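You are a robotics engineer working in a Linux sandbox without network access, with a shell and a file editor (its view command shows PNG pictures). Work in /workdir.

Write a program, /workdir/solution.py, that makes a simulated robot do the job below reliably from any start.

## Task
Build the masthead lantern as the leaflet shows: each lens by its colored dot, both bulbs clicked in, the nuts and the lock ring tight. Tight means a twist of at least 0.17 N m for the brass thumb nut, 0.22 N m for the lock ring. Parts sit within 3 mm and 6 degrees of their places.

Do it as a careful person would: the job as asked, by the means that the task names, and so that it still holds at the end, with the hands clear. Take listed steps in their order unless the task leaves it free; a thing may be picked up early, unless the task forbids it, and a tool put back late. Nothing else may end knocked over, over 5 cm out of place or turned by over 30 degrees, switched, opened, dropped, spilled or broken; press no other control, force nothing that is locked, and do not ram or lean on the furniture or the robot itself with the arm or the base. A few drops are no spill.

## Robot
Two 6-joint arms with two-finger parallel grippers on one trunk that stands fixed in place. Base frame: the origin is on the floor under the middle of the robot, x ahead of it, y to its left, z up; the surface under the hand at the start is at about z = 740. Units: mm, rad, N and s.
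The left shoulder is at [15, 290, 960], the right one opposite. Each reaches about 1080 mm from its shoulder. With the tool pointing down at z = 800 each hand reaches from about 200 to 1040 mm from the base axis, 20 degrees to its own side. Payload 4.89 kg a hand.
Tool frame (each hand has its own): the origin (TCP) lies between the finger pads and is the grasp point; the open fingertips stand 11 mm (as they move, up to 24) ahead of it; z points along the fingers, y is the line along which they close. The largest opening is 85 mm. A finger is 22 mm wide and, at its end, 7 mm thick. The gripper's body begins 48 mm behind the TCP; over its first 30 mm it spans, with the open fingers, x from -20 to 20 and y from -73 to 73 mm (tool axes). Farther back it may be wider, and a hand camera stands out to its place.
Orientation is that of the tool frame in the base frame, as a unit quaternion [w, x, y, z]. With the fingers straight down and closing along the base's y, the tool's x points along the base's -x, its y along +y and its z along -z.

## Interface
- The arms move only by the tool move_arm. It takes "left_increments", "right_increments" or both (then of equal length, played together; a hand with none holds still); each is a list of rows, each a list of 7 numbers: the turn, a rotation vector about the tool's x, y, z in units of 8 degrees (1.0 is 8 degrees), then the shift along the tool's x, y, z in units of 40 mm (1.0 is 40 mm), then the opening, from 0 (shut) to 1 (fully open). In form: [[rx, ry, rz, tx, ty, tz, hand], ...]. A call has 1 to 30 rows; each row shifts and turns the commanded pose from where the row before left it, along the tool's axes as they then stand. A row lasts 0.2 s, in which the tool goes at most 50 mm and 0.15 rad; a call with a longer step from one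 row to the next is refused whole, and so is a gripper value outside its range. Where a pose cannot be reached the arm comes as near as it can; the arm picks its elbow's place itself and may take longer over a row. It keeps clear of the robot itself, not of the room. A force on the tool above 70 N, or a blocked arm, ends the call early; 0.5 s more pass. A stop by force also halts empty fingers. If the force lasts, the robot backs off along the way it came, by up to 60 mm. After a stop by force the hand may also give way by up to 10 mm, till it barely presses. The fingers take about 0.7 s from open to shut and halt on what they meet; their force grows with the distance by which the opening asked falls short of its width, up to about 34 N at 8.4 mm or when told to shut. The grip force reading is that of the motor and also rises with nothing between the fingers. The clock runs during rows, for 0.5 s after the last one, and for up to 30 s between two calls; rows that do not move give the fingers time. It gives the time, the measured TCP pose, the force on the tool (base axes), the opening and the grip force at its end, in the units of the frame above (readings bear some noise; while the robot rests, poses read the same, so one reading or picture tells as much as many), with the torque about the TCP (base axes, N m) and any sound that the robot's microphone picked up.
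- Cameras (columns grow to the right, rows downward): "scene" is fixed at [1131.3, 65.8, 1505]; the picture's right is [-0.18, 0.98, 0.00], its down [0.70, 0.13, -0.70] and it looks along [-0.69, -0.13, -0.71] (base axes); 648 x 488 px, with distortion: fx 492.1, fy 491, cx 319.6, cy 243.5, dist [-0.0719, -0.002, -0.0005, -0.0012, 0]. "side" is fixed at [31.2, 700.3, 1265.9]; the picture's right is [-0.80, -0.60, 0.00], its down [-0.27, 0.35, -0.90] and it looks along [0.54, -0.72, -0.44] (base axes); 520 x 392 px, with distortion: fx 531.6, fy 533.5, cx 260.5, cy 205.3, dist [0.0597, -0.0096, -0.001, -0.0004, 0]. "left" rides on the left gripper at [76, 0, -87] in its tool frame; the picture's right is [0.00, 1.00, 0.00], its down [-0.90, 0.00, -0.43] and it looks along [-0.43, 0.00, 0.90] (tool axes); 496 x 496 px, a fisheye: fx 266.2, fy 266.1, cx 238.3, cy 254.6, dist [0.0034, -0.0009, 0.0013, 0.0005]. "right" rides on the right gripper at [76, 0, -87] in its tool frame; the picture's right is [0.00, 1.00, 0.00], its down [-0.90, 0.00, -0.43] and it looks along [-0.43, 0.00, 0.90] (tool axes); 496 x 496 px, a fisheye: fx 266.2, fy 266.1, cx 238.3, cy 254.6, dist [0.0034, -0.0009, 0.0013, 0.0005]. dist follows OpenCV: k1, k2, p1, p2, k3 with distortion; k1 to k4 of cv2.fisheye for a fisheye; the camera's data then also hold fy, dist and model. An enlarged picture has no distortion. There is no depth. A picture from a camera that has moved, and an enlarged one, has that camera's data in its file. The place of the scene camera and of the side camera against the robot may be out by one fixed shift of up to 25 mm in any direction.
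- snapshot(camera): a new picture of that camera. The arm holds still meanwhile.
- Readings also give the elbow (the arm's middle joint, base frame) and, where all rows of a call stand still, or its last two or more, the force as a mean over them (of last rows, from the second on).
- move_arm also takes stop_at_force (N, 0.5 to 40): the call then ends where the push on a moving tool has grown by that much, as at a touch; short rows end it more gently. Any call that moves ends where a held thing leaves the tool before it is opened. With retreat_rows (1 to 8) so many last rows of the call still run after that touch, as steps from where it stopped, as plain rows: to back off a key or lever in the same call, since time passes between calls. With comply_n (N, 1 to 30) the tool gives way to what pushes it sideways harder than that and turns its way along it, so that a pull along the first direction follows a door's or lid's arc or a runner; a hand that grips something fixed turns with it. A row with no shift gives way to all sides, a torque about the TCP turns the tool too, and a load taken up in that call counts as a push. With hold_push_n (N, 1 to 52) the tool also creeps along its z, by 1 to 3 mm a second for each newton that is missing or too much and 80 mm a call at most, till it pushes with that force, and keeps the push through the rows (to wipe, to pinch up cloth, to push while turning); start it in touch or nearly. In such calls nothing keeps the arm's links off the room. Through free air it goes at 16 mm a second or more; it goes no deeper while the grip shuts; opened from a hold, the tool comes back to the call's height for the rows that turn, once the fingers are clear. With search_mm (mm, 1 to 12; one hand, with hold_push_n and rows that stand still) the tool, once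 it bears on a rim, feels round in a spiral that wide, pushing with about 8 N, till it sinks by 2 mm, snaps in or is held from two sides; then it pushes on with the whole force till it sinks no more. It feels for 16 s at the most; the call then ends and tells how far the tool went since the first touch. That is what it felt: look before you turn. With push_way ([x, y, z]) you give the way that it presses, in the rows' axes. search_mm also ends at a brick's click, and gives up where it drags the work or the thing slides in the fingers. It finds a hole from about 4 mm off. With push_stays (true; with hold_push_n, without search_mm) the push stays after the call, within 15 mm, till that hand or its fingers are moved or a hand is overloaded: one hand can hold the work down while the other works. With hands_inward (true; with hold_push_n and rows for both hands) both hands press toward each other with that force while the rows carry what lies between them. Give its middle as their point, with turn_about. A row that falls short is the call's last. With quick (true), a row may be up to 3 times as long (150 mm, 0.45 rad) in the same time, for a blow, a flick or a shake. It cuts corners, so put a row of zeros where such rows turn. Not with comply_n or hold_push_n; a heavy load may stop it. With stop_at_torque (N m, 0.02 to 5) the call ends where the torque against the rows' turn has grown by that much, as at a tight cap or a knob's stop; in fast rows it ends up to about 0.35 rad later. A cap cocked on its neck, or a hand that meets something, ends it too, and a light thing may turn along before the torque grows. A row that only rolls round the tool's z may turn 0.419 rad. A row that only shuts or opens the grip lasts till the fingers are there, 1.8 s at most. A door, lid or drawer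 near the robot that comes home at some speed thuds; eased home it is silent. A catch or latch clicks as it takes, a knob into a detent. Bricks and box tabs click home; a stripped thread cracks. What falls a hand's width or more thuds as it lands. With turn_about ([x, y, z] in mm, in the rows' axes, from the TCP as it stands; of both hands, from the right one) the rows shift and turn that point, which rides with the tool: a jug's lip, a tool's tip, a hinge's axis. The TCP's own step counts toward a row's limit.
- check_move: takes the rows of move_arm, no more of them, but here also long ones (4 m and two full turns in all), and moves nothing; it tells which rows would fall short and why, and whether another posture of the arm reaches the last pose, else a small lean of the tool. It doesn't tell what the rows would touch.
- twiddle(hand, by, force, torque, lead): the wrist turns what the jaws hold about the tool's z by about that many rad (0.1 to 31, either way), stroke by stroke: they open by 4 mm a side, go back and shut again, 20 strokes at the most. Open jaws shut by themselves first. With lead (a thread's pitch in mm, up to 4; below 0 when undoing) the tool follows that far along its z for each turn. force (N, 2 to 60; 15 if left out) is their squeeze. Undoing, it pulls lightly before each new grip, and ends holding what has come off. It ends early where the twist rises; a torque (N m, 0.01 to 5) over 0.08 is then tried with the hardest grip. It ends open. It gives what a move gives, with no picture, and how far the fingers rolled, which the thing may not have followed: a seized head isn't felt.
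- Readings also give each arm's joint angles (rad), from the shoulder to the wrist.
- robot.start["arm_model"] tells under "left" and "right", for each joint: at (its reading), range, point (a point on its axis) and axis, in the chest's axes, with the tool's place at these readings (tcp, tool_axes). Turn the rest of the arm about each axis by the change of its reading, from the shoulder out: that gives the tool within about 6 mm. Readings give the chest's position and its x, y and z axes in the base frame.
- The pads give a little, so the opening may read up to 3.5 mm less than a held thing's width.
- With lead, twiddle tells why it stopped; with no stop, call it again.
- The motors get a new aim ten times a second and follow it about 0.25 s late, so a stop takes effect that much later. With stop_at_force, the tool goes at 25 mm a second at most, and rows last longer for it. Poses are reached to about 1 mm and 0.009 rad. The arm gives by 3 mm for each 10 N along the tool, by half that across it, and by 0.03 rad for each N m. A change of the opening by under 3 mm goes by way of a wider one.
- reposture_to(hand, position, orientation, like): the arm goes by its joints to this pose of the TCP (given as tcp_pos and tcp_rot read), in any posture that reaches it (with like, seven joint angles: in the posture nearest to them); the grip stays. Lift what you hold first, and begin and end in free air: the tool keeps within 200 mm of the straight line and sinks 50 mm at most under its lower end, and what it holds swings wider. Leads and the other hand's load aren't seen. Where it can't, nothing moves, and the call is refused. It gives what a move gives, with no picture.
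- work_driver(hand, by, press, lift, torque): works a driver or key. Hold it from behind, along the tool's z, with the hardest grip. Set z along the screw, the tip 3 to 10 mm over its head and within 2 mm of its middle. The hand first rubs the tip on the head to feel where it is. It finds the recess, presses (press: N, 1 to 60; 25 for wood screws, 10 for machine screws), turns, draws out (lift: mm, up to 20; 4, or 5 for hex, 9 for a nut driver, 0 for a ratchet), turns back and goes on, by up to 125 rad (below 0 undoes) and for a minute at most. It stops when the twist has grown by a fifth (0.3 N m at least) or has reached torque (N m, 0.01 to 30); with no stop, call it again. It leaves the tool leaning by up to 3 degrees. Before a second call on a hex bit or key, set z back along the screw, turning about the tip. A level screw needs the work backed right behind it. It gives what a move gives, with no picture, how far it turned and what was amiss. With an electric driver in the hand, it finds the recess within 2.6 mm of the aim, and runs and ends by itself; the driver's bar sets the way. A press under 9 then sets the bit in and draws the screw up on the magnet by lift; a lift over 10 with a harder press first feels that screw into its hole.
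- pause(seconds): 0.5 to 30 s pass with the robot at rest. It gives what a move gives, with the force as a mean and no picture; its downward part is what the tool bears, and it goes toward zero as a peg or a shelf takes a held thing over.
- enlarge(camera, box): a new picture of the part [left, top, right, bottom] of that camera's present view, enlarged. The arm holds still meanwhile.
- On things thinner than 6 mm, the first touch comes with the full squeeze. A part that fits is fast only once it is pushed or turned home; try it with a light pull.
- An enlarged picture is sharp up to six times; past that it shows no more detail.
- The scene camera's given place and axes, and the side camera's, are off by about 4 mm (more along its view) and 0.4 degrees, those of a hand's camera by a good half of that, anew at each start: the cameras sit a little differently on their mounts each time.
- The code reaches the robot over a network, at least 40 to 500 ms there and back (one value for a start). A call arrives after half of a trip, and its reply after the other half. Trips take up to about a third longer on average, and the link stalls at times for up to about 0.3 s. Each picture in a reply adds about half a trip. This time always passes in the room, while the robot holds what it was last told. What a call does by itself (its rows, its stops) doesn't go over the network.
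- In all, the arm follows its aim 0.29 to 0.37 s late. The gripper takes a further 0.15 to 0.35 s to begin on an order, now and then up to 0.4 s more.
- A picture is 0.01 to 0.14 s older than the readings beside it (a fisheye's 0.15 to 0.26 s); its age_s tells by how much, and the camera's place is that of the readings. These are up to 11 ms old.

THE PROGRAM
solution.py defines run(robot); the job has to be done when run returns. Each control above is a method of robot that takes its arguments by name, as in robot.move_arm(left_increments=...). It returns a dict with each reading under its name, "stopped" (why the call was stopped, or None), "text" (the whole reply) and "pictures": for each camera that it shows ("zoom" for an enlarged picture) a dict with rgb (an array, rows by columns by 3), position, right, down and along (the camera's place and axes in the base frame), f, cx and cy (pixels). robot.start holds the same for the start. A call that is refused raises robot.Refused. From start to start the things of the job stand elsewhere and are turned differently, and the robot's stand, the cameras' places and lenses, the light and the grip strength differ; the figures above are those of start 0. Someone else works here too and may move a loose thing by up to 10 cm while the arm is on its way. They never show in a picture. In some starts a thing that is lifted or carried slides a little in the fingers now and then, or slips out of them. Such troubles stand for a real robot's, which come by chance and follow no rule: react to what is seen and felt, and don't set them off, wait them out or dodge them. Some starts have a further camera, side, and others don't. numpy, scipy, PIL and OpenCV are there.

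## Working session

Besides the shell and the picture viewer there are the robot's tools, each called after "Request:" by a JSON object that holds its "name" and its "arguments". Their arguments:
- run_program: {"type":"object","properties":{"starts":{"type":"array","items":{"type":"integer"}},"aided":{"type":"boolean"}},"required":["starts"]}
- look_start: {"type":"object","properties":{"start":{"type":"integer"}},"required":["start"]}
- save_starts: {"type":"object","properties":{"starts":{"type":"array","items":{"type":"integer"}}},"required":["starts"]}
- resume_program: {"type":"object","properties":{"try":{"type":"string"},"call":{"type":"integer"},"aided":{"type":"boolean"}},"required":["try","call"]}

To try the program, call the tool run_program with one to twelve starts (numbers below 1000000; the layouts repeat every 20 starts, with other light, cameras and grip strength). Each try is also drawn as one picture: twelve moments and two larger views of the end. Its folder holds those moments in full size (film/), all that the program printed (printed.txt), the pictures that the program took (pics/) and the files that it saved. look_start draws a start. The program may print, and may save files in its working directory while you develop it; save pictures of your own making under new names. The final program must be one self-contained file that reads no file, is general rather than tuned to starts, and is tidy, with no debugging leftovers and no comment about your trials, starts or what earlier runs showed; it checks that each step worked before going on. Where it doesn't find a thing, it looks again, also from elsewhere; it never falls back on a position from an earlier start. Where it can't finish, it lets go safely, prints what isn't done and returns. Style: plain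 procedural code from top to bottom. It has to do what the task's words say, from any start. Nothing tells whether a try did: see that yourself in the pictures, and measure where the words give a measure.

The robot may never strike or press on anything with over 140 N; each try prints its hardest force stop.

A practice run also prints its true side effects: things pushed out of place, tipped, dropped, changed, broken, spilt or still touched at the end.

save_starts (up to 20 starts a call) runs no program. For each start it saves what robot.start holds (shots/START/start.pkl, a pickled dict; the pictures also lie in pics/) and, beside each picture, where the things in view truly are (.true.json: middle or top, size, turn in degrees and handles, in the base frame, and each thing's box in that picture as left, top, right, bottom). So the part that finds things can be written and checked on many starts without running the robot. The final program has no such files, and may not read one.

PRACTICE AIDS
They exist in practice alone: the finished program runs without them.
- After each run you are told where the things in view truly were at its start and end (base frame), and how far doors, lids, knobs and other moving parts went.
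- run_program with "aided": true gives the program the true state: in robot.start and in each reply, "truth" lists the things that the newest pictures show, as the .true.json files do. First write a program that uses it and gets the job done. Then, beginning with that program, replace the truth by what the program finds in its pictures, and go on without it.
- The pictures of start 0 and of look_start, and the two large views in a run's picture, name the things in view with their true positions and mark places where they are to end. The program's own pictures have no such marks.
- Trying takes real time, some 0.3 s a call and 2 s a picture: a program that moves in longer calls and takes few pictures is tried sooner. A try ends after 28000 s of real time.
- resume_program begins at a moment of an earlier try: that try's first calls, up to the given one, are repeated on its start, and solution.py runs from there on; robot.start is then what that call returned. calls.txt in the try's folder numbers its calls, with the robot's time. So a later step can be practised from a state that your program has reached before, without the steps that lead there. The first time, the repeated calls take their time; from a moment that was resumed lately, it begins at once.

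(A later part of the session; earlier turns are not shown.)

```bash
cd /workdir; cat dev/src/[e-z]*.py | head -700
```

```text
# ---------------------------------------------------------------- the lantern and its parts

# Held from above, a part is `width` wide and has the fingertips `tip` over its foot. Its foot
# meets the lantern at the height `entry`, and `force` (N) pushes it down to `seat`.
Part = namedtuple("Part", "width tip entry seat force")
PARTS = {"wide bulb": Part(18.5, 18, 33.5, 21, 8),
         "screen": Part(2.8, 26, 77.5, 14, 5),
         **{lens: Part(6, 26, 62, 14, 5) for lens in DOT_ANGLES},
         "deck": Part(48, 9, 77.5, 62.3, 6),
         "nut": Part(23.3, 3, 77.5, 74, 4),
         "slim bulb": Part(15.8, 21, 107.3, 92.5, 12),
         "seal": Part(47.2, 1.5, 107.3, 91.7, 7),
         "dome": Part(41.2, 18, 107.3, 99.8, 6),
         "lock ring": Part(57, 5, 139, 90.8, 5)}

# A threaded part's pitch, the height of its foot when tight, and the twist (N m) needed and aimed at.
Thread = namedtuple("Thread", "pitch tight needed torque")
THREADS = {"nut": Thread(1, 67.5, 0.17, 0.25), "lock ring": Thread(2, 85.5, 0.22, 0.37)}
FREE_TWIST = 0.25  # N m: with more, the lantern turns along on the table unless it is pressed down

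# The leaflet's steps: each part and its place on the base.
AT_STUDS = [turn(z=angle) @ shift(STUD_CIRCLE) @ turn(z=pi) for angle in STUD_ANGLES]
STEPS = [("wide bulb", shift()),
         *[("screen", place) for place in AT_STUDS],
         *[(lens, turn(z=angle) @ shift(54)) for lens, angle in DOT_ANGLES.items()],
         ("deck", shift()),
         *[("nut", place) for place in AT_STUDS],
         *[(name, shift()) for name in ("slim bulb", "seal", "dome", "lock ring")]]


def is_wall(name):
    return name == "screen" or name in DOT_ANGLES


def seat_of(name, place):
    return job.lantern @ place @ shift(z=THREADS[name].tight if name in THREADS else PARTS[name].seat)


def built(newly=0):
    """The parts built in and their poses, with or without the one newly fitted."""
    return [("base", job.lantern)] + [(name, seat_of(name, place)) for name, place in STEPS[:job.done + newly]]


def lantern_height():
    return max(heights_of(name, pose)[1] for name, pose in built()) - TABLE


def in_the_way(*but, newly=0):
    """What may hide the edges of a part of the lantern: the parts built in and those held."""
    parts = built(newly) + [(hold.name, tool(hand) @ hold.pose) for hand, hold in job.holds.items()]
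    return [(SHAPES[name], pose) for name, pose in parts if name not in but]


def landmark():
    """The part by which the lantern is seen from above, and its pose."""
    return [part for part in built() if part[0] in MARKS][-1]


def track_lantern(views, guess=None, newly=0):
    """Measures the lantern's place and then its turn, by default near where it was; tells whether it was seen."""
    name, before = landmark()
    guesses, others = near(name, before if guess is None else guess), in_the_way(name, newly=newly)
    pose, shown = best_fit(("rims", name), guesses, views, [0, 0, 0, 3, 3, 0], 3, others, enough=0.65)
    if shown < 0.42:
        return False
    lantern = pose @ inv(before) @ job.lantern
    details = "details", sum(part == "nut" for part, _ in built(newly))
    guesses = [lantern @ turn(z=0.05 * step) for step in sorted(range(-16, 17), key=abs)]
    others = in_the_way("base", "nut", newly=newly)
    turned, shown = best_fit(details, guesses, views, [0, 0, 0.03, 0.1, 0.1, 0], 2, others, lantern, enough=0.5)
    job.lantern = turned if shown > 0.33 else lantern
    return True


def find_lantern(hand, spot):
    """Looks for the lantern about a spot; gives views of it and the rough pose of its landmark."""
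    name, before = landmark()
    for radius, slack in ((190, 115), (110, 20)):
        view = look_down(hand, spot, radius, CLEAR + 80)
        pose = match_outline(name, view, [shift()], spot[:2], slack, before[2, 3])[1]
        spot = pose[:2, 3]
    return [view], turned_by_marks(name, pose, view)


def calibrate(hand):
    """Measures how the camera sits on the hand, by looking at the base from several sides."""
    use(hand)
    views = []
    for yaw, lean, aside, height in ((-120, 0, 0, 220), (0, 0, -100, 230), (0, -25, 0, 230), (0, 0, 0, 310),
                                     (0, 25, 0, 280), (0, 0, 100, 230), (120, 0, 0, 220)):
        middle = apply(job.lantern, [0, 0, 25])
        pose = shift(*middle) @ turn(z=radians(yaw)) @ DOWN @ turn(y=radians(lean))
        move(hand, [lifted(hand, pose @ shift(0.27 * height - 76, aside, 87 - height))] * 2)
        views.append(look(hand, middle, 88))
    result = fit_mount(views, job.lantern)
    if result:
        job.mount[hand], job.lantern = result
    return bool(result)


def get_bearings():
    """Surveys the table, finds the base and calibrates both cameras on it."""
    job.views = survey(*SURVEYS[0])
    for _, pose in sightings("base", job.views, 620)[:2]:
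        hand = choose_hand(pose[:2, 3])
        _, job.lantern = find_lantern(hand, pose[:2, 3])
        if calibrate(hand) and calibrate(OTHER[hand]):
            return True
    raise Setback("the base was not found")


# ---------------------------------------------------------------- finding a loose part

# Where the camera goes (ahead, aside) and the radius that it takes in: a quick and a close survey.
SURVEYS = [((390, 680), (140, 420), 210), ((320, 540, 760), (100, 310, 520), 150)]
Sighting = namedtuple("Sighting", "score pose spot")


def choose_hand(*spots):
    """The hand that best reaches all the spots; if neither does, the one that best reaches the first."""
    strains = {hand: max(strain(hand, spot) for spot in spots) for hand in SIDE}
    if min(strains.values()) > 1 and len(spots) > 1:
        return choose_hand(spots[0])
    return min(SIDE, key=lambda hand: max(strains[hand], 0.7) + 0.02 * (hand not in job.at_work)
               + 0.06 * len(job.failed_grips[hand]))


def loose_sightings(name, views, least):
    """Sightings away from the lantern, best first; a spot counts less if a close look showed nothing."""
    found = []
    for score, pose in sightings(name, views, job.lantern[0, 3] + 85):
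        spot = middle_of(name, pose)[:2]
        score *= 0.7 ** sum(norm(spot - other) < 12 for other in job.wrong_spots)
        if score > least and norm(spot - job.lantern[:2, 3]) > 72:
            found.append(Sighting(score, pose, spot))
    return best_first(found)


def likely_spots(name):
    """Where to look for the part: where it was seen so far, then where fresh surveys show it."""
    if job.last_spot is not None:
        yield job.last_spot
    for plan in [None, *SURVEYS]:
        if plan:
            job.views, job.leads = survey(*plan), {}
        if name not in job.leads:
            job.leads[name] = [sighting.spot for sighting in loose_sightings(name, job.views, 0.12)[:5]]
        while job.leads[name]:
            yield job.leads[name].pop(0)


def find(name, target):
    """Gives the hand to fetch the part with, the part's pose and a view of it from straight above."""
    for spot in likely_spots(name):
        for _ in range(3):
            hand = choose_hand(spot, target)
            view = look_down(hand, spot, radius_of(name) + 40)
            found = loose_sightings(name, [view], 0.2)
            if not found or found[0].score < 0.45:
                around = loose_sightings(name, [look(hand, view["aim"], radius_of(name) + 110)], 0.2)
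                found = best_first(found + [sighting for sighting in around if norm(sighting.spot - spot) > 25])
            if not found:
                break
            if norm(found[0].spot - spot) <= 25:
                _, pose, job.last_spot = found[0]
                return hand, turned_by_marks(name, pose, view) if name in MARKS else pose, view
            spot = found[0].spot
    job.wrong_spots.clear()
    raise Setback(f"no {name} was found")


def measure(name, pose, above, close):
    """Fits the part, on the table or on another thing, to the view from above and a close one."""
    spot, guesses, lean = middle_of(name, pose), near(name, pose), 0.2 * is_lying(pose)
    pose, shown = best_fit(name, guesses, [above, close], [0, 0, 0.1, 3, 3, 0], 3)
    ray = above["eye"][:3, 3] - spot
    guesses = [shift(*ray * rise / ray[2]) @ guess for guess in guesses for rise in (6, 14)]
    raised, _ = best_fit(name, guesses, [above, close], [lean, lean, 0.1, 3, 3, 4], 4, enough=0.8)
    raised, better = fit(name, raised, [above, close], [lean, lean, 0.1, 3, 3, 4], 2)
    if better > shown + 0.07:
        pose = shift(z=max(0, TABLE - heights_of(name, raised)[0])) @ raised
    return fit(name, pose, [close], [0, 0, 0.03, 1, 1, 0], 1.5)


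def free_spot(hand):
    """A roomy spot of bare table that both hands reach."""
    def roomiest(view):
        half = int(view["radius"])
        bare = np.uint8(from_above(view, colours(view)["bare"], view["aim"], half) > 0.5)
        room = cv2.distanceTransform(np.pad(bare, 1), cv2.DIST_L2, 5)[1:-1, 1:-1]
        spots = np.mgrid[-half:half + 1, -half:half + 1] + view["aim"][:2, None, None]
        merit = np.minimum(room, 100) - 100 * ramp(np.maximum(strain("left", spots), strain("right", spots)), 0.7, 1.1)
        return merit.max(), *spots.reshape(2, -1)[:, merit.argmax()]

    _, *spot = max(roomiest(view) for view in job.views)
    _, *spot = roomiest(look_down(hand, spot, 200, HIGH))
    return np.array(spot)


# ---------------------------------------------------------------- gripping

# A grip is the tool's pose in the part's frame and the part's width there. For a part that is not
# upright, `taking` is the pose with which the other hand takes it over, a quarter turn on.
Grip = namedtuple("Grip", "pose width cost taking", defaults=(0.0, None))
Hold = namedtuple("Hold", "name pose width rest")  # pose: in the tool's frame; rest: where to put it down
ALL_ROUND = [turn(z=yaw) for yaw in radians(np.arange(0, 360, 15))]
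PLAY = 11  # by how much the fingers open beyond a part's width

# When a round part is handed over, one hand holds its foot, `width` wide, up to the height `low`;
# the other takes its top down to the height `high`.
Share = namedtuple("Share", "width low high")
SHARES = {"wide bulb": Share(14.5, 11.5, 20), "slim bulb": Share(10.5, 14, 22), "nut": Share(23.3, 8, 10.3),
          "dome": Share(47.5, 16, 21), "lock ring": Share(57, 10, 13)}


def from_top(name, place, tip, lean=0.0):
    return place @ shift(z=tip) @ DOWN @ turn(y=lean) @ shift(z=-tip_ahead(PARTS[name].width))


def from_side(point, way, camera_side, depth, width):
    """The tool's pose with the fingertips going that way to a depth beyond the point."""
    return shift(*point) @ aligning([way, camera_side], [[0, 0, 1], [1, 0, 0]]) @ shift(z=depth - tip_ahead(width))


def standing_grips(name, leans):
    if name == "screen":
        places = [(shift(21), 0), (shift(30), 0.1), (shift(21) @ turn(z=pi), 0.15)]
    elif name in DOT_ANGLES:
        places = [(along_lens(along) @ turn(z=side), abs(along) / 4)
                  for along in (0, 0.35, -0.35) for side in (pi / 2, -pi / 2)]
    else:
        places = [(place, 0) for place in ALL_ROUND]
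    part = PARTS[name]
    return [Grip(from_top(name, place, part.tip + 11 * abs(lean), lean), part.width, cost + abs(lean))
            for place, cost in places for lean in leans]


def lying_grips(name, pose):
    """Grips from above that leave the part's top free for the other hand, or serve to move it."""
    down = -pose[2, :3] * [1, 1, 0] / norm(pose[2, :2])
    if name == "screen":
        ways = [((3, 0, 24), (-1, 0, 0), 47.5, 0, from_top(name, shift(29), 33, 0.4)),
                ((18, 0, 16), (0, 0, -1), 48.5, 0.1, from_top(name, shift(21), 33))]
    elif name in DOT_ANGLES:
        ways = [((-4, 20 * side, 23.8), (0, side, 0), 47.5, 0,
                 from_top(name, along_lens(-0.25 * side) @ turn(z=-side * pi / 2), 32, 0.4))
                for side in (1, -1)]
    else:
        width, low, high = SHARES[name]
        ways = [((0, 0, low - 11), (0, 0, -1), width, 0, from_top(name, turn(z=np.arctan2(-down[1], -down[0])), high)),
                ((0, 0, high + 8), (0, 0, 1), PARTS[name].width, 0.25, None)]
    grips = []
    for point, camera_side, width, cost, taking in ways:
        depth = min(8, apply(pose, point)[2] - heights_of(name, pose)[0] - 0.7)
        grips.append(Grip(from_side(point, down, camera_side, depth, width), width, cost, taking))
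    return grips


def overturned_grips(name):
    """Grips on the part's foot that leave its top free for the other hand to take from the side."""
    width, low, high = SHARES[name]
    taking = from_side((0, 0, high + 11), (1, 0, 0), (0, 0, 1), 6.5, PARTS[name].width)
    return [Grip(place @ shift(z=low - tip_ahead(width)), width, 0, place @ taking) for place in ALL_ROUND]


def set_on(spot, name, grip_pose):
    """The part's pose on a spot of the table: standing if it is held from its top, else lying."""
    pose = turn(z=-yaw_of(grip_pose)) if is_overturned(grip_pose) else DOWN @ inv(grip_pose)
    return shift(*spot - middle_of(name, pose)[:2], TABLE - heights_of(name, pose)[0]) @ pose


def meeting_pose(giver, giving, taking):
    """The part's pose for the hand-over: beside the lantern, each hand leaning in from its own side."""
    a, b = giving[:3, 2], taking[:3, 2]
    spot = shift(480, job.lantern[1, 3] - np.copysign(200, job.lantern[1, 3]), CLEAR - 20)
    return spot @ aligning([[0, 0, -1], [0, SIDE[giver], 0]], [a + b, b - a])


def choose_grip(hand, name, pose, view, seat, may_lean):
    """The grip with the most room for the hand and the arm at ease, and the part's pose that goes with it."""
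    half, centre, ground = 100, middle_of(name, pose)[:2], heights_of(name, pose)[0]
    own = cv2.dilate(silhouette(SHAPES[name], pose, view["eye"][:3, 3], centre, half, ground), np.ones((6, 6)))
    clutter = np.float32(from_above(view, 1 - colours(view)["bare"], centre, half, ground) * (1 - own))
    lantern = np.vstack([apply(at, CORNERS[other]) - [0, 0, drop] for other, at in built() for drop in (0, 25)])

    def cluttered(at, xs, ys):
        x, y = np.meshgrid(np.linspace(*xs, 12), np.r_[np.linspace(*ys, 12), -np.linspace(*ys, 12)])
        spots = apply(at, np.stack([x, y, np.full(x.shape, 22)], -1))[..., :2] - centre + half
        return sample(clutter, spots[..., ::-1]).mean()

    def cost(option):
        grip, at = option[0], option[1] @ option[0].pose
        edge, wrists = grip.width / 2, [wrist_angle(hand, at)]
        if grip.taking is not None:
            meeting = meeting_pose(hand, grip.pose, grip.taking)
            wrists += [1.2 * yaw_of(meeting @ grip.pose), 1.2 * yaw_of(meeting @ grip.taking)]
        elif is_wall(name) or name == "deck":
            wrists.append(wrist_angle(hand, seat @ grip.pose))
        unease = (0.01 * norm(wrists) + 5 * ramp(max(np.abs(wrists)), 2.8, 3.1)
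                  + 0.015 * norm(rotvec(inv(at) @ tool(hand))) + 3 * ramp(strain(hand, apply(at, WRIST)), 1, 1.2))
        gap = outside(hand_shape(grip.width + PLAY), apply(inv(at), lantern)).min()
        crowding = (2 * cluttered(at, (-12, 12), (edge, edge + 15)) + 0.5 * cluttered(at, (-18, 18), (edge, edge + 24))
                    + 0.1 * cluttered(at, (-20, 20), (edge + 24, 75)) + 0.1 * ramp((at @ NOMINAL_MOUNT)[0, 3], 650, 850)
                    + 2 * ramp(gap, 3, -15) + 0.1 * ramp(gap, 20, 3))
        failures = sum(apart(at, old) < 6 and abs(at[:3, 1] @ old[:3, 1]) > 0.9 for old in job.failed_grips[hand])
        return grip.cost + unease + crowding + 0.3 * failures

    if is_lying(pose):
        poses = [pose, pose @ upside_down(name)] if is_wall(name) else [pose]
        return min(((grip, pose) for pose in poses for grip in lying_grips(name, pose)), key=cost)
    leans = (0, 0.3, -0.3) if may_lean else (0,)
    grips = standing_grips(name, leans) if is_upright(pose) else overturned_grips(name)
    return min(((grip, pose) for grip in grips), key=cost)


def poise(hand, name, pose, grip):
    """Readies the fingers for the grip; gives the tool's pose from which to go in."""
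    job.opening[hand] = grip.width + PLAY
    goal = pose @ grip.pose
    return goal @ shift(z=goal[2, 3] - max(heights_of(name, pose)[1], TABLE + 28) - 60)


def close_on(hand, name, pose, grip, rest):
    """Goes down the tool's axis to the grip and shuts the fingers."""
    try:
        approach(hand, pose @ grip.pose, (0, 0, 20), 0.6)
        set_opening(hand, 0)
        if abs(opening(hand) - grip.width) > 1.6:
            raise Setback(f"the fingers did not close on the {name}")
    except Setback:
        job.failed_grips[hand].append(pose @ grip.pose)
        set_opening(hand, grip.width + PLAY)
        move(hand, [tool(hand) @ shift(z=-40)], 8)
        raise
    in_hand = inv(tool(hand)) @ pose
    x, _, z = apply(in_hand @ grip.pose, [0, 0, 20])
    job.holds[hand] = Hold(name, shift(x, 0, z - 20) @ inv(grip.pose), grip.width, rest)


def check_hold(hand, guesses, doubt):
    """Looks at how the part sits in the fingers; the guesses are changes to what is known of that."""
    hold, at = job.holds[hand], tool(hand)
    view = look(hand, middle_of(hold.name, at @ hold.pose), radius_of(hold.name) + 12)
    guesses = [at @ guess @ hold.pose for guess in guesses]
    pose, shown = best_fit(hold.name, guesses, [view], doubt, 2, (), at @ shift(z=12))
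    if shown < (0.55 if is_wall(hold.name) else 0.4):
        raise Setback(f"the {hold.name} sits askew in the fingers")
    return inv(at) @ pose


def release(hand):
    set_opening(hand, job.holds.pop(hand).width + PLAY)
    move(hand, [tool(hand) @ shift(z=-35)], 7)


def put_down(hand):
    hold = job.holds[hand]
    goal = hold.rest @ inv(hold.pose)
    travel(hand, shift(z=50) @ goal)
    if not move(hand, [shift(z=10) @ goal], 5, stop_at_force=TOUCH):
        press(hand, 2, tool(hand)[2, 3] - goal[2, 3])
    release(hand)
    job.last_spot = middle_of(hold.name, hold.rest)[:2]


def hand_over(giver, taking, rest):
    """The other hand takes the part by its top and sets it on the table."""
    taker, hold = OTHER[giver], job.holds[giver]
    grip = Grip(taking, PARTS[hold.name].width)
    travel(giver, meeting_pose(giver, inv(hold.pose), taking) @ inv(hold.pose))
    pose = tool(giver) @ hold.pose
    job.at_work.add(taker)
    job.opening[taker] = grip.width + PLAY
    move(taker, [pose @ taking @ shift(z=-160), *[pose @ taking @ shift(z=-50)] * 2], 30)
    views = [look(hand, middle_of(hold.name, pose), radius_of(hold.name) + 15) for hand in SIDE]
    hands = [(hand_shape(opening(hand)), tool(hand)) for hand in SIDE]
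    pose, _ = fit(hold.name, pose, views, [0.01, 0.15, 0.01, 3, 0.5, 3], 5, hands, tool(giver) @ shift(z=18))
    try:
        close_on(taker, hold.name, pose, grip, rest)
        release(giver)
    finally:
        empty = giver if taker in job.holds else taker
        move(empty, [tool(empty) @ shift(z=-120)])
        park(empty)
    put_down(taker)


def examine(hand, name, pose, above, seat, may_lean):
    """Hovers over the part and measures it; gives the grip for it and its exact pose."""
    grip, pose = choose_grip(hand, name, pose, above, seat, may_lean)
    travel(hand, poise(hand, name, pose, grip))
    measured, shown = measure(name, pose, above, look(hand, middle_of(name, pose), radius_of(name) + 20))
    if shown < 0.48:
        job.wrong_spots.append(middle_of(name, pose)[:2])
        job.failed_grips[hand].append(pose @ grip.pose)
        raise Setback(f"the {name} is not where it was seen")
    return choose_grip(hand, name, measured, above, seat, may_lean)


def pick_up(hand, name, pose, grip):
    move(hand, [poise(hand, name, pose, grip)] * 3, 10)
    close_on(hand, name, pose, grip, pose)
    if is_upright(pose):
        in_hand = check_hold(hand, [shift(x) for x in (0, -4, 4)], [0, 0, 0, 2, 0.2, 0])
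        if apart(in_hand, job.holds[hand].pose) > 1.5:
            release(hand)
            raise Setback(f"the {name} moved as the fingers closed")
    move(hand, [shift(z=15) @ tool(hand)], 5)


def fetch(name, seat):
    """Gets the part, upright, into a hand that reaches its seat; gives that hand.

    A part that is not upright, or that stands at the edge of the reach, is first stood on a free spot.
    """
    spot = None
    for _ in range(7):
        hand, pose, above = find(name, seat[:2, 3])
        is_far = max(strain(hand, at[:2, 3]) for at in (pose, seat)) > 1
        grip, pose = examine(hand, name, pose, above, seat, is_far)
        if is_upright(pose) and not is_far:
            pick_up(hand, name, pose, grip)
            return hand
        if spot is None:
            spot = free_spot(hand)
            continue
        pick_up(hand, name, pose, grip)
        if grip.taking is None:
            job.holds[hand] = job.holds[hand]._replace(rest=set_on(spot, name, grip.pose))
            put_down(hand)
        else:
            hand_over(hand, grip.taking, set_on(spot, name, grip.taking))
    raise Setback(f"the {name} does not stay upright")


# ---------------------------------------------------------------- building


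def aim_at_seat(hand, name, place):
    """The part's pose on its seat, a round one turned so that the wrist is at ease."""
    seat = job.lantern @ place @ shift(z=PARTS[name].seat)
    if is_wall(name) or name == "deck":
        return seat
    return seat @ turn(z=-yaw_of(seat @ inv(job.holds[hand].pose)))


def line_up(hand, name, place):
    """Carries the part over its seat and looks at both; gives the tool's pose with the part seated."""
    over = lifted(hand, aim_at_seat(hand, name, place) @ inv(job.holds[hand].pose))
    travel(hand, over @ shift(-90, 0, -40) if name == "deck" else over)
    view = look(hand, apply(landmark()[1], [0, 0, 20]), 90)
    if not track_lantern([view]):
        put_down(hand)
        track_lantern(*find_lantern(hand, job.lantern[:2, 3]))
        raise Setback("the lantern is not where it was")
    seat = aim_at_seat(hand, name, place)
    if name == "nut":
        stud, shown = fit("stud", job.lantern @ place, [view], [0, 0, 0, 0.7, 0.7, 0], 1.6, in_the_way("base"))
        if shown > 0.4:
            seat[:2, 3] = stud[:2, 3]
    doubt = [0.005, 0.03, 0.01, 0.2, 0.3, 2] if is_wall(name) else [0, 0, 0, 0.2, 0.05, 2]
    hold, in_hand = job.holds[hand], check_hold(hand, [shift(z=z) for z in (0, 3, 6, -3, -6, 9, 12, 15, 18)], doubt)
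    job.holds[hand] = hold._replace(pose=in_hand)
    if apart(in_hand, hold.pose) > 10:
        raise Setback(f"the {name} has slid in the fingers")
    return seat @ inv(in_hand)


def insert(hand, name, place):
    """Pushes the held part down on its seat; if it stops short, draws it out and lines it up anew."""
    part = PARTS[name]
    depth = part.entry + 5 - part.seat
    for attempt in range(3):
        goal = line_up(hand, name, place)
        move(hand, [lifted(hand, goal)], 15)
        job.clicked, job.was_inserted = False, True
        try:
            approach(hand, shift(z=depth) @ goal, job.holds[hand].pose[:3, 3])
        except Setback:
            pass
        else:
            for options in [{}] + [{"search_mm": 3}] * (attempt > 0):
                press(hand, part.force, tool(hand)[2, 3] - goal[2, 3], **options)
                if job.clicked if name.endswith("bulb") else -3.6 < tool(hand)[2, 3] - goal[2, 3] < 2.3:
                    return
        move(hand, [lifted(hand, tool(hand))], 5)
    raise Setback(f"the {name} does not go down on its seat")


def tighten(hand, name):
    """Spins the part down its thread; tells whether it took more than the twist that is needed."""
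    pitch, tight, needed, torque = THREADS[name]
    first_twist = torque if torque <= FREE_TWIST else 0.15
    for _ in range(9):
        has_way_to_go = (tool(hand) @ job.holds[hand].pose)[2, 3] > TABLE + tight + 1
        lead = pitch if has_way_to_go else 0.1
        stopped = ask("twiddle", hand=hand, by=31, lead=lead, force=15, torque=first_twist)["stopped"] or ""
        if stopped and first_twist < torque:
            set_opening(hand, 0)
            stopped = play(hand, [shift()] * 4 + [turn(z=0.02)] * 26, hold_push_n=10, stop_at_torque=torque) or ""
        slipped_at = re.search(r"([\d.]+) N m", stopped)
        if "torque" in stopped or (slipped_at and float(slipped_at[1]) > needed + 0.025):
            return True
    return False


def look_at_seat(hand, name, place):
    """Looks at the lantern from two sides; gives the part's pose on or over its seat, or None."""
    use(hand)
    for height in (CLEAR + 20, CLEAR + 60):
        middle, views = apply(landmark()[1], [0, 0, 30]), []
        yaw = wrap(2 * yaw_of(job.lantern @ place)) / 2 if name == "screen" else 0
        for aside in (-70, 70):
            travel(hand, shift(*middle[:2], height) @ turn(z=yaw) @ shift(20, aside) @ DOWN)
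            views.append(look(hand, middle, 90))
        if not track_lantern(views, newly=1):
            track_lantern(*find_lantern(hand, job.lantern[:2, 3]), newly=1)
            continue
        guesses = [shift(z=rise) @ seat_of(name, place) for rise in (0, 4, 8)]
        pose, shown = best_fit(name, guesses, views, [0, 0, 0.01, 1, 1, 3], 2, in_the_way(name), enough=0.75)
        if shown > 0.45 and pose[2, 3] > guesses[0][2, 3] - 3:
            return pose
    return None


def push_home(hand, name, pose):
    """Grips a part that sits on the lantern and pushes it down."""
    grip = min(standing_grips(name, [0]), key=lambda grip: grip.cost + 0.1 * abs(wrist_angle(hand, pose @ grip.pose)))
    travel(hand, poise(hand, name, pose, grip))
    close_on(hand, name, pose, grip, pose)
    press(hand, PARTS[name].force, 8, search_mm=2)


def build_in(name, place):
    """Fetches and fits a part, and pushes it again while it sits high; tells whether it is home."""
    hand = choose_hand(seat_of(name, place)[:2, 3])
    pose = look_at_seat(hand, name, place) if job.was_inserted else None
    for _ in range(5):
        if pose is None:
            hand = fetch(name, seat_of(name, place))
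            insert(hand, name, place)
        else:
            push_home(hand, name, pose)
        is_fast = tighten(hand, name) if name in THREADS else job.clicked or not name.endswith("bulb")
        release(hand)
        pose = look_at_seat(hand, name, place)
        if pose is not None and apart(pose, seat_of(name, place)) < 3:
            if not is_fast:
                job.not_done.append(f"making the {name} fast")
            return True
    return False


def withdraw():
    for hand in SIDE:
        park(hand)


def persist(step, *arguments):
    """Does a step, and after a setback frees the hands and begins it again; tells whether it worked."""
    vars(job).update(last_spot=None, wrong_spots=[], failed_grips={hand: [] for hand in SIDE},
                     clicked=False, was_inserted=False)
    for _ in range(12):
        try:
            for hand in list(job.holds):
                put_down(hand)
            return step(*arguments)
        except (Setback, job.robot.Refused) as setback:
            print(f"Setback: {setback}.")
    return False


def run(robot):
    vars(job).update(robot=robot, reply=robot.start, opening=dict.fromkeys(SIDE, 85), at_work=set(SIDE), holds={},
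                     mount=dict.fromkeys(SIDE, NOMINAL_MOUNT), lantern=shift(z=TABLE), leads={}, done=0, not_done=[])
    if persist(get_bearings):
        while job.done < len(STEPS) and persist(build_in, *STEPS[job.done]):
            job.done += 1
    persist(withdraw)
    job.not_done += [f"fitting the {name}" for name, _ in STEPS[job.done:]]
    print(f"Not done: {', '.join(job.not_done)}." if job.not_done else "The lantern is built.")
```

```bash
cd /workdir; cat dev/src/d_move.py; cat dev/hooks.py
```

```text
# ---------------------------------------------------------------- moving and looking

DOWN = np.diag([-1.0, 1, -1, 1])
SIDE = {"left": 1, "right": -1}
OTHER = {"left": "right", "right": "left"}
CLEAR = TABLE + 185  # at this height an empty hand passes over the finished lantern
HIGH = TABLE + 330  # and at this one over the leaflet, which leans back at the far side of the table
TOUCH = 6  # N
WRIST = [0, 0, -200]  # in the tool's frame

job = SimpleNamespace()  # what is known of the robot and the work; run() sets it up


class Setback(Exception):
    """A step did not work out and may be tried again."""


def ask(control, **arguments):
    job.reply = {**job.reply, **getattr(job.robot, control)(**arguments)}
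    job.clicked = job.clicked or "snap" in job.reply["text"]
    return job.reply


def tool(hand):
    pose = shift(*job.reply[f"{hand}_tcp_pos"])
    pose[:3, :3] = Rotation.from_quat(np.roll(job.reply[f"{hand}_tcp_rot"], -1)).as_matrix()
    return pose


def opening(hand):
    return job.reply[f"{hand}_width"]


def strain(hand, spot):
    """0 amid the ring that the hand reaches pointing down; 1 at its edges and by the other arm's shoulder."""
    own = np.hypot(spot[0] - 60, spot[1] - 420 * SIDE[hand])
    other = np.hypot(spot[0] - 160, spot[1] + 325 * SIDE[hand])
    return np.maximum(abs(own - 600), 490 - other) / 310


def middle_yaw(hand, pose):
    """The tool's yaw at this place with the last joint in the middle of its range."""
    x, y = pose[0, 3] - 60, pose[1, 3] - 420 * SIDE[hand]
    return np.arctan2(y, x) + SIDE[hand] * np.arcsin(133 / max(np.hypot(x, y), 133))


def wrist_angle(hand, pose):
    return wrap(yaw_of(pose) - middle_yaw(hand, pose))


def steps_along(hand, way, step):
    """Poses a row apart along the way, turning so that the wrist stays within its range."""
    poses = way[:1]
    for start, goal in zip(way, way[1:]):
        first, last = (middle_yaw(hand, pose) + wrist_angle(hand, pose) for pose in (start, goal))
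        lean = rotvec(inv(start) @ turn(z=first - last) @ goal)
        count = int(max(apart(start, goal) / step, (abs(last - first) + norm(lean)) / 0.145)) + 1
        for share in np.arange(1, count + 1) / count:
            pose = turn(z=share * (last - first)) @ start @ turn(*share * lean)
            pose[:3, 3] = (1 - share) * start[:3, 3] + share * goal[:3, 3]
            poses.append(pose)
    return poses


def play(hand, changes, **options):
    """Plays changes of the tool's pose as rows; gives why they were stopped, or None."""
    rows = [np.r_[rotvec(change) / radians(8), change[:3, 3] / 40, job.opening[hand] / 85].tolist()
            for change in changes]
    for first in range(0, len(rows), 30):
        stopped = ask("move_arm", **{f"{hand}_increments": rows[first:first + 30]}, **options)["stopped"]
        if hand in job.holds and opening(hand) < job.holds[hand].width / 2:
            raise Setback(f"the {job.holds.pop(hand).name} slipped out of the fingers")
        if stopped:
            return stopped
    return None


def move(hand, way, step=40, **options):
    poses = steps_along(hand, [tool(hand), *way], step)
    return play(hand, [inv(a) @ b for a, b in zip(poses, poses[1:])] + [shift()], **options)


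def lifted(hand, pose):
    """The pose, raised if need be so that the hand and its load pass over what stands on the table."""
    height = CLEAR
    if hand in job.holds:
        hold = job.holds[hand]
        gap = norm(pose[:2, 3] - job.lantern[:2, 3]) - 72 - radius_of(hold.name)
        foot = TABLE + 76 + (lantern_height() - 52) * ramp(gap, 70, 15)
        height = foot + pose[2, 3] - heights_of(hold.name, pose @ hold.pose)[0]
    return shift(z=max(0, height - pose[2, 3])) @ pose


def travel(hand, goal):
    """Goes up, across and down. Long ways sideways keep near the robot, away from the leaflet."""
    way = [tool(hand), goal]
    near, far = sorted(way, key=lambda pose: pose[0, 3])
    back = far[0, 3] - max(near[0, 3], 600)
    if back > 30 and abs(far[1, 3] - near[1, 3]) > 120 and min(near[2, 3], far[2, 3]) < HIGH - 20:
        way.insert(1, shift(-back) @ far)
    way = [lifted(hand, pose) for pose in steps_along(hand, [lifted(hand, pose) for pose in way], 36)]
    if stopped := move(hand, [*way, goal], 45):
        raise Setback(f"the {hand} arm was stopped: {stopped}")


def servo(hand, goal, point=(0, 0, 0), tolerance=0.4):
    """Corrects the hand until a point that rides with the tool is where the goal puts it."""
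    for attempt in range(12):
        now = tool(hand)
        error = apply(goal, point) - apply(now, point)
        is_askew = attempt < 3 and norm(rotvec(inv(now) @ goal)) > 0.008
        if norm(error * [1, 1, 0.6]) < tolerance + 0.04 * attempt and not is_askew:
            return
        share = 1 if norm(error) > 1.5 else 0.75
        if move(hand, [goal if is_askew else shift(*share * error) @ now], 3, stop_at_force=TOUCH):
            break
    raise Setback(f"the {hand} hand did not get to its place")


def approach(hand, goal, point=(0, 0, 0), tolerance=0.4):
    """Goes straight to the goal, slowly and ready to stop at a touch."""
    if move(hand, [goal @ shift(z=-3)], 5, stop_at_force=TOUCH):
        raise Setback(f"something is in the way of the {hand} hand")
    servo(hand, goal, point, tolerance)


def press(hand, force, distance, **options):
    """Lets the hand sink straight down, by about that distance at most, until it bears with the force."""
    lowest = tool(hand)[2, 3] - distance
    for _ in range(6):
        before = tool(hand)
        rows = int(np.clip((before[2, 3] - lowest) / (0.35 * force) + 5, 7, 30))
        stopped = play(hand, [shift()] * rows, hold_push_n=force, push_way=(-before[2, :3]).tolist(), **options)
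        height, bears = tool(hand)[2, 3], job.reply[f"{hand}_ft_force"][2] > 0.6 * force
        if stopped or options or before[2, 3] - height < 1 or height < lowest + (2 if bears else -6):
            return


def set_opening(hand, millimetres):
    job.opening[hand] = millimetres
    play(hand, [shift()] * 2)


def park(hand):
    if hand in job.at_work:
        travel(hand, shift(420, 50 + 550 * SIDE[hand], 1000) @ DOWN)
        job.at_work.remove(hand)


def use(hand):
    park(OTHER[hand])
    job.at_work.add(hand)


def look(hand, aim, radius):
    """An enlarged view from the hand's camera of all within the radius about the aim."""
    ask("pause", seconds=0.5)  # a picture is older than the readings, so the arm has to be at rest
    lens = job.robot.start["pictures"][hand]
    x, y, z = apply(inv(tool(hand) @ job.mount[hand]), aim)
    aside = max(np.hypot(x, y), 1e-6)
    middle = np.array([x, y]) * lens["f"] * np.arctan2(aside, z) / aside + [lens["cx"], lens["cy"]]
    size = min(lens["rgb"].shape[:2])
    half = min(lens["f"] * np.arctan2(radius, norm([x, y, z])), size / 2)
    middle = np.clip(middle, half, size - half)
    box = np.r_[middle - half, middle + half].astype(int).tolist()
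    zoom = ask("enlarge", camera=hand, box=box)["pictures"]["zoom"]
    return {"rgb": zoom["rgb"], "smooth": cv2.GaussianBlur(np.float32(zoom["rgb"]), (0, 0), 0.8),
            "eye": tool(hand) @ job.mount[hand], "f": zoom["f"], "centre": np.array([zoom["cx"], zoom["cy"]]),
            "tool": tool(hand), "opening": opening(hand), "aim": np.array(aim), "radius": radius}


def look_down(hand, spot, radius, height=CLEAR):
    """A view from straight above a spot on the table."""
    use(hand)
    travel(hand, shift(spot[0] + NOMINAL_MOUNT[0, 3], spot[1], height) @ DOWN)
    return look(hand, [*spot[:2], TABLE], radius)


def survey(ahead, aside, radius):
    """Views of the whole table, each hand going out and back over its own half."""
    views = []
    for hand in sorted(SIDE, key=lambda hand: hand not in job.at_work):
        for row, y in enumerate(aside):
            for x in ahead[::-1] if row % 2 else ahead:
                views.append(look_down(hand, (x, 110 + SIDE[hand] * y), radius, HIGH))
    return views




# ======== development hooks
import sys as _sys, pickle as _pickle, time as _time, traceback as _tb
np.set_printoptions(precision=1,suppress=True,linewidth=220)
_D=dict(n=0,views=[],fits=[],old=None,log=None)
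_STD=('time_s','left_','right_','chest','left joints','right joints','truth','stopped','hardest','stops so')
_NAME={'lantern base':'base','light screen':'screen','lantern deck':'deck','seal ring':'seal','lens dome':'dome','brass thumb nut':'nut'}
def _w(*a):
    _print(*a,file=_D['log'],flush=True)
_print=print
def print(*a):
    _w('PRINT',*a)
    if not str(a[0]).startswith('Setback'): _print(*a)
    elif job.reply['time_s']-_D['t0']>_D.get('cap',450): raise _Abort()
class _Abort(BaseException): pass
def _stack(k=4):
    n=[f.name for f in _tb.extract_stack()[:-2] if f.name[0] not in '<_' and f.name not in('play','ask','run','persist','build_in','look','fit','best_fit')]
    return '/'.join(n[-k:])
_ask=ask
def ask(control,**kw):
    r=_ask(control,**kw);_D['n']+=1
    if control not in('enlarge','pause'):
        h=kw.get('hand') or ('left' if 'left_increments' in kw else 'right');T=tool(h)
        extra=[l for l in r['text'].split('\n') if not l.startswith(_STD)]
        _w(_D['n'],'t%.0f'%r['time_s'],_stack(3),h[0],T[:3,3],'y%.1f'%np.degrees(yaw_of(T)),'F',r[h+'_ft_force'],'Mz',r[h+'_moment'][2],'w',r[h+'_width'],('STOP '+r['stopped']) if r['stopped'] else '',extra or '')
    tr=r.get('truth');old=_D['old']
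    if tr and old and len(tr)==len(old):
        held=[h.name for h in job.holds.values()]
        for a,b in zip(old,tr):
            if (norm(np.subtract(a['centre'],b['centre']))>2.5 or abs(a['tilt']-b['tilt'])>3) and not (_NAME.get(a['name'],a['name']) in held and min(norm(tool(h)[:3,3]-b['centre']) for h in SIDE)<50):
                _w('   MOVED',a['name'],a['centre'],a['yaw'],'->',b['centre'],b['yaw'],b['tilt'])
    if tr: _D['old']=tr
    return r
_look=look
def look(hand,aim,radius):
    v=_look(hand,aim,radius);v['k']=len(_D['views'])
    _D['views'].append({**{k:x for k,x in v.items() if k not in('rgb','smooth')},'hand':hand,'by':_stack(),'truth':job.reply.get('truth'),'done':job.done,'lantern':job.lantern,'n':_D['n'],'holds':{h:tuple(x) for h,x in job.holds.items()}})
    _w(_D['n'],'  VIEW',v['k'],_stack(3))
    return v
def _err(name,pose):
    tr=[t for t in job.reply.get('truth') or [] if _NAME.get(t['name'],t['name'])==name]
    if not tr: return ''
    m=middle_of(name,pose);t=min(tr,key=lambda t:norm(m-t['centre']))
    return f"err {m-t['centre']} tilt {np.degrees(tilt_of(pose)):.1f}/{t['tilt']}"
_fit=fit
def fit(name,guess,views,doubt,reach=3.0,others=(),about=None):
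    pose,q=_fit(name,guess,views,doubt,reach,others,about);by=_stack(2)
    if 'sightings' not in by and 'fit_mount' not in by:
        _D['fits'].append(dict(name=name,guess=guess,views=[v['k'] for v in views],doubt=doubt,reach=reach,others=[([tuple(x) for x in s],p) for s,p in others],about=about,by=by,pose=pose,q=q))
        _w('     FIT',by,name,'q%.2f'%q,pose[:3,3],'y%.1f'%np.degrees(yaw_of(pose)),'d',pose[:3,3]-guess[:3,3],_err(name,pose))
    return pose,q
_sightings=sightings
def sightings(name,views,*a,**k):
    K=_sightings(name,views,*a,**k)
    _w('     SIGHT',name,len(views),' | '.join(f"{q:.2f} {middle_of(name,T)[:2].round()} {_err(name,T)}" for q,T in K[:4]))
    return K
_insert=insert
def insert(hand,name,place):
    _insert(hand,name,place);_w('   DEPTH',name,'%.1f'%((tool(hand)@job.holds[hand].pose)[2,3]-TABLE-PARTS[name].seat),'grip',job.reply[hand+'_grip_force'])
_persist=persist
def persist(step,*a):
    _w('STEP',job.done,a[0] if a else '','t',job.reply['time_s'],'cpu %.0f'%_time.process_time())
    _D.setdefault('jobs',{})[_D['n']]=_pickle.dumps({k:v for k,v in vars(job).items() if k in('mount','lantern','done','opening','at_work')})
    _D['t0']=job.reply['time_s']
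    return _persist(step,*a)
_run=run
def run(robot):
    _D['log']=open('log.txt','w')
    try: _run(robot)
    except _Abort: print('ABORTED at step',job.done)
    except BaseException: _w(_tb.format_exc());raise
    finally:
        _w('END t',job.reply['time_s'],'cpu %.0f'%_time.process_time())
        _pickle.dump({k:_D.get(k) for k in('views','fits','jobs')},open('meta.pkl','wb'))
```

```bash
cd /workdir; for s in 106 110 78 72; do echo == $s; grep -i "twiddle" runs/025_start$s/log.txt | cut -c1-330; done; grep -h -o "heard[^;]*" runs/025*/log.txt | cut -c1-40 | sort | uniq -c | sort -rn | head
```

```text
== 106
== 110
== 78
== 72
     24 heard: snap']
```

```bash
cd /workdir; for s in 106 110 78 72; do echo == $s; grep -i " tighten " runs/025_start$s/log.txt | cut -c1-330; done
```

```text
== 106
439 t836 tighten l [509.6 122.  837.2] y-169.8 F [-0.3, -0.3, -0.3] Mz 0.02 w 35.3  ['fingers rolled: 18.675', 'strokes: 7']
440 t899 tighten l [510.3 122.8 836. ] y-169.4 F [0.9, 0.0, 0.7] Mz 0.0 w 35.3  ['fingers rolled: 15.708', 'strokes: 6']
441 t932 tighten l [510.  122.8 835.7] y-29.0 F [-0.2, 0.0, 0.2] Mz -0.01 w 35.3 STOP the twist at the wrist rose to the torque asked for ['fingers rolled: 3.508', 'strokes: 4']
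477 t1049 tighten l [484.4 218.7 839.6] y-160.0 F [-0.7, -1.3, 0.0] Mz -0.01 w 35.5  ['fingers rolled: 18.5', 'strokes: 7']
478 t1112 tighten l [484.5 219.4 838.8] y-160.2 F [0.2, -0.7, -0.6] Mz 0.02 w 35.5  ['fingers rolled: 15.708', 'strokes: 6']
479 t1184 tighten l [484.8 220.  837.6] y82.0 F [-0.5, 0.0, -0.2] Mz -0.02 w 35.5 STOP the twist at the wrist rose to the torque asked for ['fingers rolled: 7.819', 'strokes: 8']
517 t1304 tighten l [411.5 136.5 838.9] y-169.6 F [0.3, -0.2, 0.2] Mz 0.04 w 36.5  ['fingers rolled: 18.675', 'strokes: 7']
518 t1367 tighten l [411.  136.3 837.5] y-169.2 F [-0.5, -0.2, 0.0] Mz 0.03 w 35.7  ['fingers rolled: 15.708', 'strokes: 6']
519 t1404 tighten l [411.5 136.2 837. ] y-68.1 F [0.3, -1.0, 0.6] Mz 0.02 w 35.7 STOP the twist at the wrist rose to the torque asked for ['fingers rolled: 4.084', 'strokes: 4']
663 t1704 tighten r [465.7 162.6 851.8] y-109.3 F [0.7, 0.2, 0.2] Mz -0.02 w 72.1  ['fingers rolled: 17.628', 'strokes: 7']
664 t1728 tighten r [465.4 162.3 852. ] y-12.7 F [0.9, -0.5, -0.4] Mz 0.01 w 72.6 STOP the twist at the wrist rose to the torque asked for ['fingers rolled: 1.396', 'strokes: 3']
666 t1735 tighten r [465.5 162.3 852. ] y-19.3 F [0.3, -0.2, 0.0] Mz 0.0 w 56.6 STOP stopped in row 11 (right hand): the torque grew by the amount asked; the commanded pose is now the measured one 
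== 110
494 t898 tighten l [441.9  86.2 837.3] y-179.8 F [-0.7, -0.6, -0.5] Mz -0.01 w 35.7  ['fingers rolled: 18.85', 'strokes: 7']
495 t960 tighten l [441.1  86.8 835.4] y-179.5 F [-0.2, -0.1, 0.3] Mz 0.02 w 35.7  ['fingers rolled: 15.708', 'strokes: 6']
496 t1030 tighten l [441.6  86.9 835.2] y-2.5 F [0.2, -0.1, -0.1] Mz 0.01 w 35.7  ['fingers rolled: 8.151', 'strokes: 8']
497 t1069 tighten l [441.   86.7 835.3] y-44.6 F [0.4, -0.1, 0.3] Mz -0.01 w 35.8 STOP the twist at the wrist rose to the torque asked for ['fingers rolled: 3.299', 'strokes: 5']
531 t1188 tighten r [523.2  31.  839.5] y-119.3 F [0.0, -0.1, 0.0] Mz 0.01 w 36.2  ['fingers rolled: 17.802', 'strokes: 7']
532 t1252 tighten r [523.1  30.5 837.9] y-119.1 F [0.5, -0.2, 0.3] Mz 0.02 w 37.1  ['fingers rolled: 15.708', 'strokes: 6']
533 t1310 tighten r [523.6  31.  837.8] y21.1 F [0.4, 0.8, 0.0] Mz 0.02 w 36.5 STOP the twist at the wrist rose to the torque asked for ['fingers rolled: 6.929', 'strokes: 6']
569 t1423 tighten r [524.2 142.2 839. ] y-109.4 F [0.5, 0.3, 0.1] Mz 0.01 w 36.2  ['fingers rolled: 17.628', 'strokes: 7']
570 t1486 tighten r [523.8 141.8 837.4] y-109.3 F [1.0, -0.3, 0.7] Mz -0.03 w 36.9  ['fingers rolled: 15.708', 'strokes: 6']
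571 t1556 tighten r [523.8 142.6 836.2] y94.5 F [0.4, -0.2, -0.4] Mz 0.02 w 36.1 STOP the twist at the wrist rose to the torque asked for ['fingers rolled: 8.831', 'strokes: 8']
718 t1856 tighten r [500.2  86.7 853.6] y-109.2 F [-1.1, -0.4, 0.1] Mz 0.02 w 71.7  ['fingers rolled: 17.628', 'strokes: 7']
719 t1881 tighten r [499.8  87.1 853.5] y-13.1 F [-0.3, -0.6, -0.6] Mz 0.0 w 71.7 STOP the twist at the wrist rose to the torque asked for ['fingers rolled: 1.361', 'strokes: 3']
721 t1885 tighten r [500.1  87.  853.2] y-14.7 F [1.7, 1.1, 1.0] Mz -0.15 w 56.7 STOP stopped in row 7 (right hand): the torque grew by the amount asked; the commanded pose is now the measured one 
== 78
386 t725 tighten l [543.1 122.6 839.2] y-170.2 F [0.1, 0.2, 0.0] Mz 0.01 w 36.7  ['fingers rolled: 18.675', 'strokes: 7']
387 t788 tighten l [543.1 122.8 837.4] y-170.1 F [-0.1, 0.7, 0.2] Mz 0.03 w 35.6  ['fingers rolled: 15.708', 'strokes: 6']
388 t824 tighten l [542.9 123.2 836.9] y-64.9 F [-0.3, 0.0, -0.1] Mz 0.03 w 35.9 STOP the twist at the wrist rose to the torque asked for ['fingers rolled: 4.433', 'strokes: 4']
419 t936 tighten l [641.5 106.4 838.7] y-169.7 F [-0.5, 0.1, -0.4] Mz 0.06 w 35.7  ['fingers rolled: 18.675', 'strokes: 7']
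420 t998 tighten l [641.6 106.9 837.4] y-169.3 F [0.3, -0.1, 1.0] Mz -0.04 w 35.7  ['fingers rolled: 15.708', 'strokes: 6']
421 t1079 tighten l [641.9 107.  837.4] y63.1 F [0.4, 0.5, 0.2] Mz -0.02 w 35.7 STOP the twist at the wrist rose to the torque asked for ['fingers rolled: 9.529', 'strokes: 9']
455 t1198 tighten r [595.6 208.2 837.1] y-110.2 F [-0.7, -0.4, -0.1] Mz -0.01 w 36.3  ['fingers rolled: 17.628', 'strokes: 7']
456 t1260 tighten r [595.1 208.8 834.3] y-110.0 F [-0.2, 0.1, -0.5] Mz -0.05 w 35.5  ['fingers rolled: 15.708', 'strokes: 6']
457 t1296 tighten r [595.2 209.  832.7] y28.5 F [-0.4, 0.4, 0.6] Mz 0.02 w 35.5 STOP the twist at the wrist rose to the torque asked for ['fingers rolled: 4.852', 'strokes: 4']
590 t1577 tighten r [597.8 148.8 851.9] y-109.5 F [0.5, 0.5, -0.3] Mz 0.01 w 71.8  ['fingers rolled: 17.628', 'strokes: 7']
591 t1601 tighten r [597.9 148.5 850.9] y-15.2 F [0.1, -0.9, -0.6] Mz -0.02 w 71.8 STOP the twist at the wrist rose to the torque asked for ['fingers rolled: 1.396', 'strokes: 3']
593 t1606 tighten r [598.  148.2 849.1] y-18.8 F [-2.1, 0.7, -0.2] Mz -0.32 w 56.7 STOP stopped in row 10 (right hand): the torque grew by the amount asked; the commanded pose is now the measured one 
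== 72
372 t754 tighten l [638.5  98.6 839.5] y-169.6 F [0.1, -1.0, -0.9] Mz 0.02 w 35.2  ['fingers rolled: 18.675', 'strokes: 7']
373 t817 tighten l [637.9  99.3 838. ] y-170.1 F [0.4, -0.3, -0.6] Mz 0.01 w 35.2  ['fingers rolled: 15.708', 'strokes: 6']
374 t850 tighten l [637.8  99.2 838.1] y-30.0 F [0.8, 0.2, 0.2] Mz 0.01 w 35.2 STOP the twist at the wrist rose to the torque asked for ['fingers rolled: 3.543', 'strokes: 4']
411 t973 tighten l [678.5 191.7 839.5] y-160.4 F [0.2, -0.7, 0.2] Mz -0.01 w 35.6  ['fingers rolled: 18.5', 'strokes: 7']
412 t1036 tighten l [678.7 191.6 837.6] y-160.3 F [0.7, 0.1, 0.2] Mz 0.05 w 36.3  ['fingers rolled: 15.708', 'strokes: 6']
413 t1070 tighten l [678.3 191.6 837.7] y21.7 F [0.3, -0.3, -0.3] Mz 0.0 w 35.3 STOP the twist at the wrist rose to the torque asked for ['fingers rolled: 3.979', 'strokes: 4']
447 t1186 tighten l [569.2 172.2 839.3] y-160.2 F [-0.3, -0.1, -1.0] Mz -0.01 w 35.1  ['fingers rolled: 18.5', 'strokes: 7']
448 t1248 tighten l [569.3 173.2 837.7] y-160.9 F [0.1, 0.4, 0.2] Mz 0.02 w 35.1  ['fingers rolled: 15.708', 'strokes: 6']
449 t1281 tighten l [568.8 173.4 837.2] y-25.2 F [-0.2, 0.1, 0.2] Mz 0.01 w 35.1 STOP the twist at the wrist rose to the torque asked for ['fingers rolled: 3.543', 'strokes: 4']
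590 t1590 tighten r [627.7 159.5 850.1] y-119.9 F [-0.1, -0.4, 0.2] Mz 0.02 w 71.2  ['fingers rolled: 17.802', 'strokes: 7']
591 t1615 tighten r [628.4 159.6 849.1] y-15.9 F [0.2, -0.4, 0.3] Mz -0.02 w 71.2 STOP the twist at the wrist rose to the torque asked for ['fingers rolled: 1.065', 'strokes: 3']
593 t1620 tighten r [628.4 159.6 849.2] y-18.8 F [-0.6, 1.1, 0.6] Mz 0.03 w 56.7 STOP stopped in row 8 (right hand): the torque grew by the amount asked; the commanded pose is now the measured one 
```

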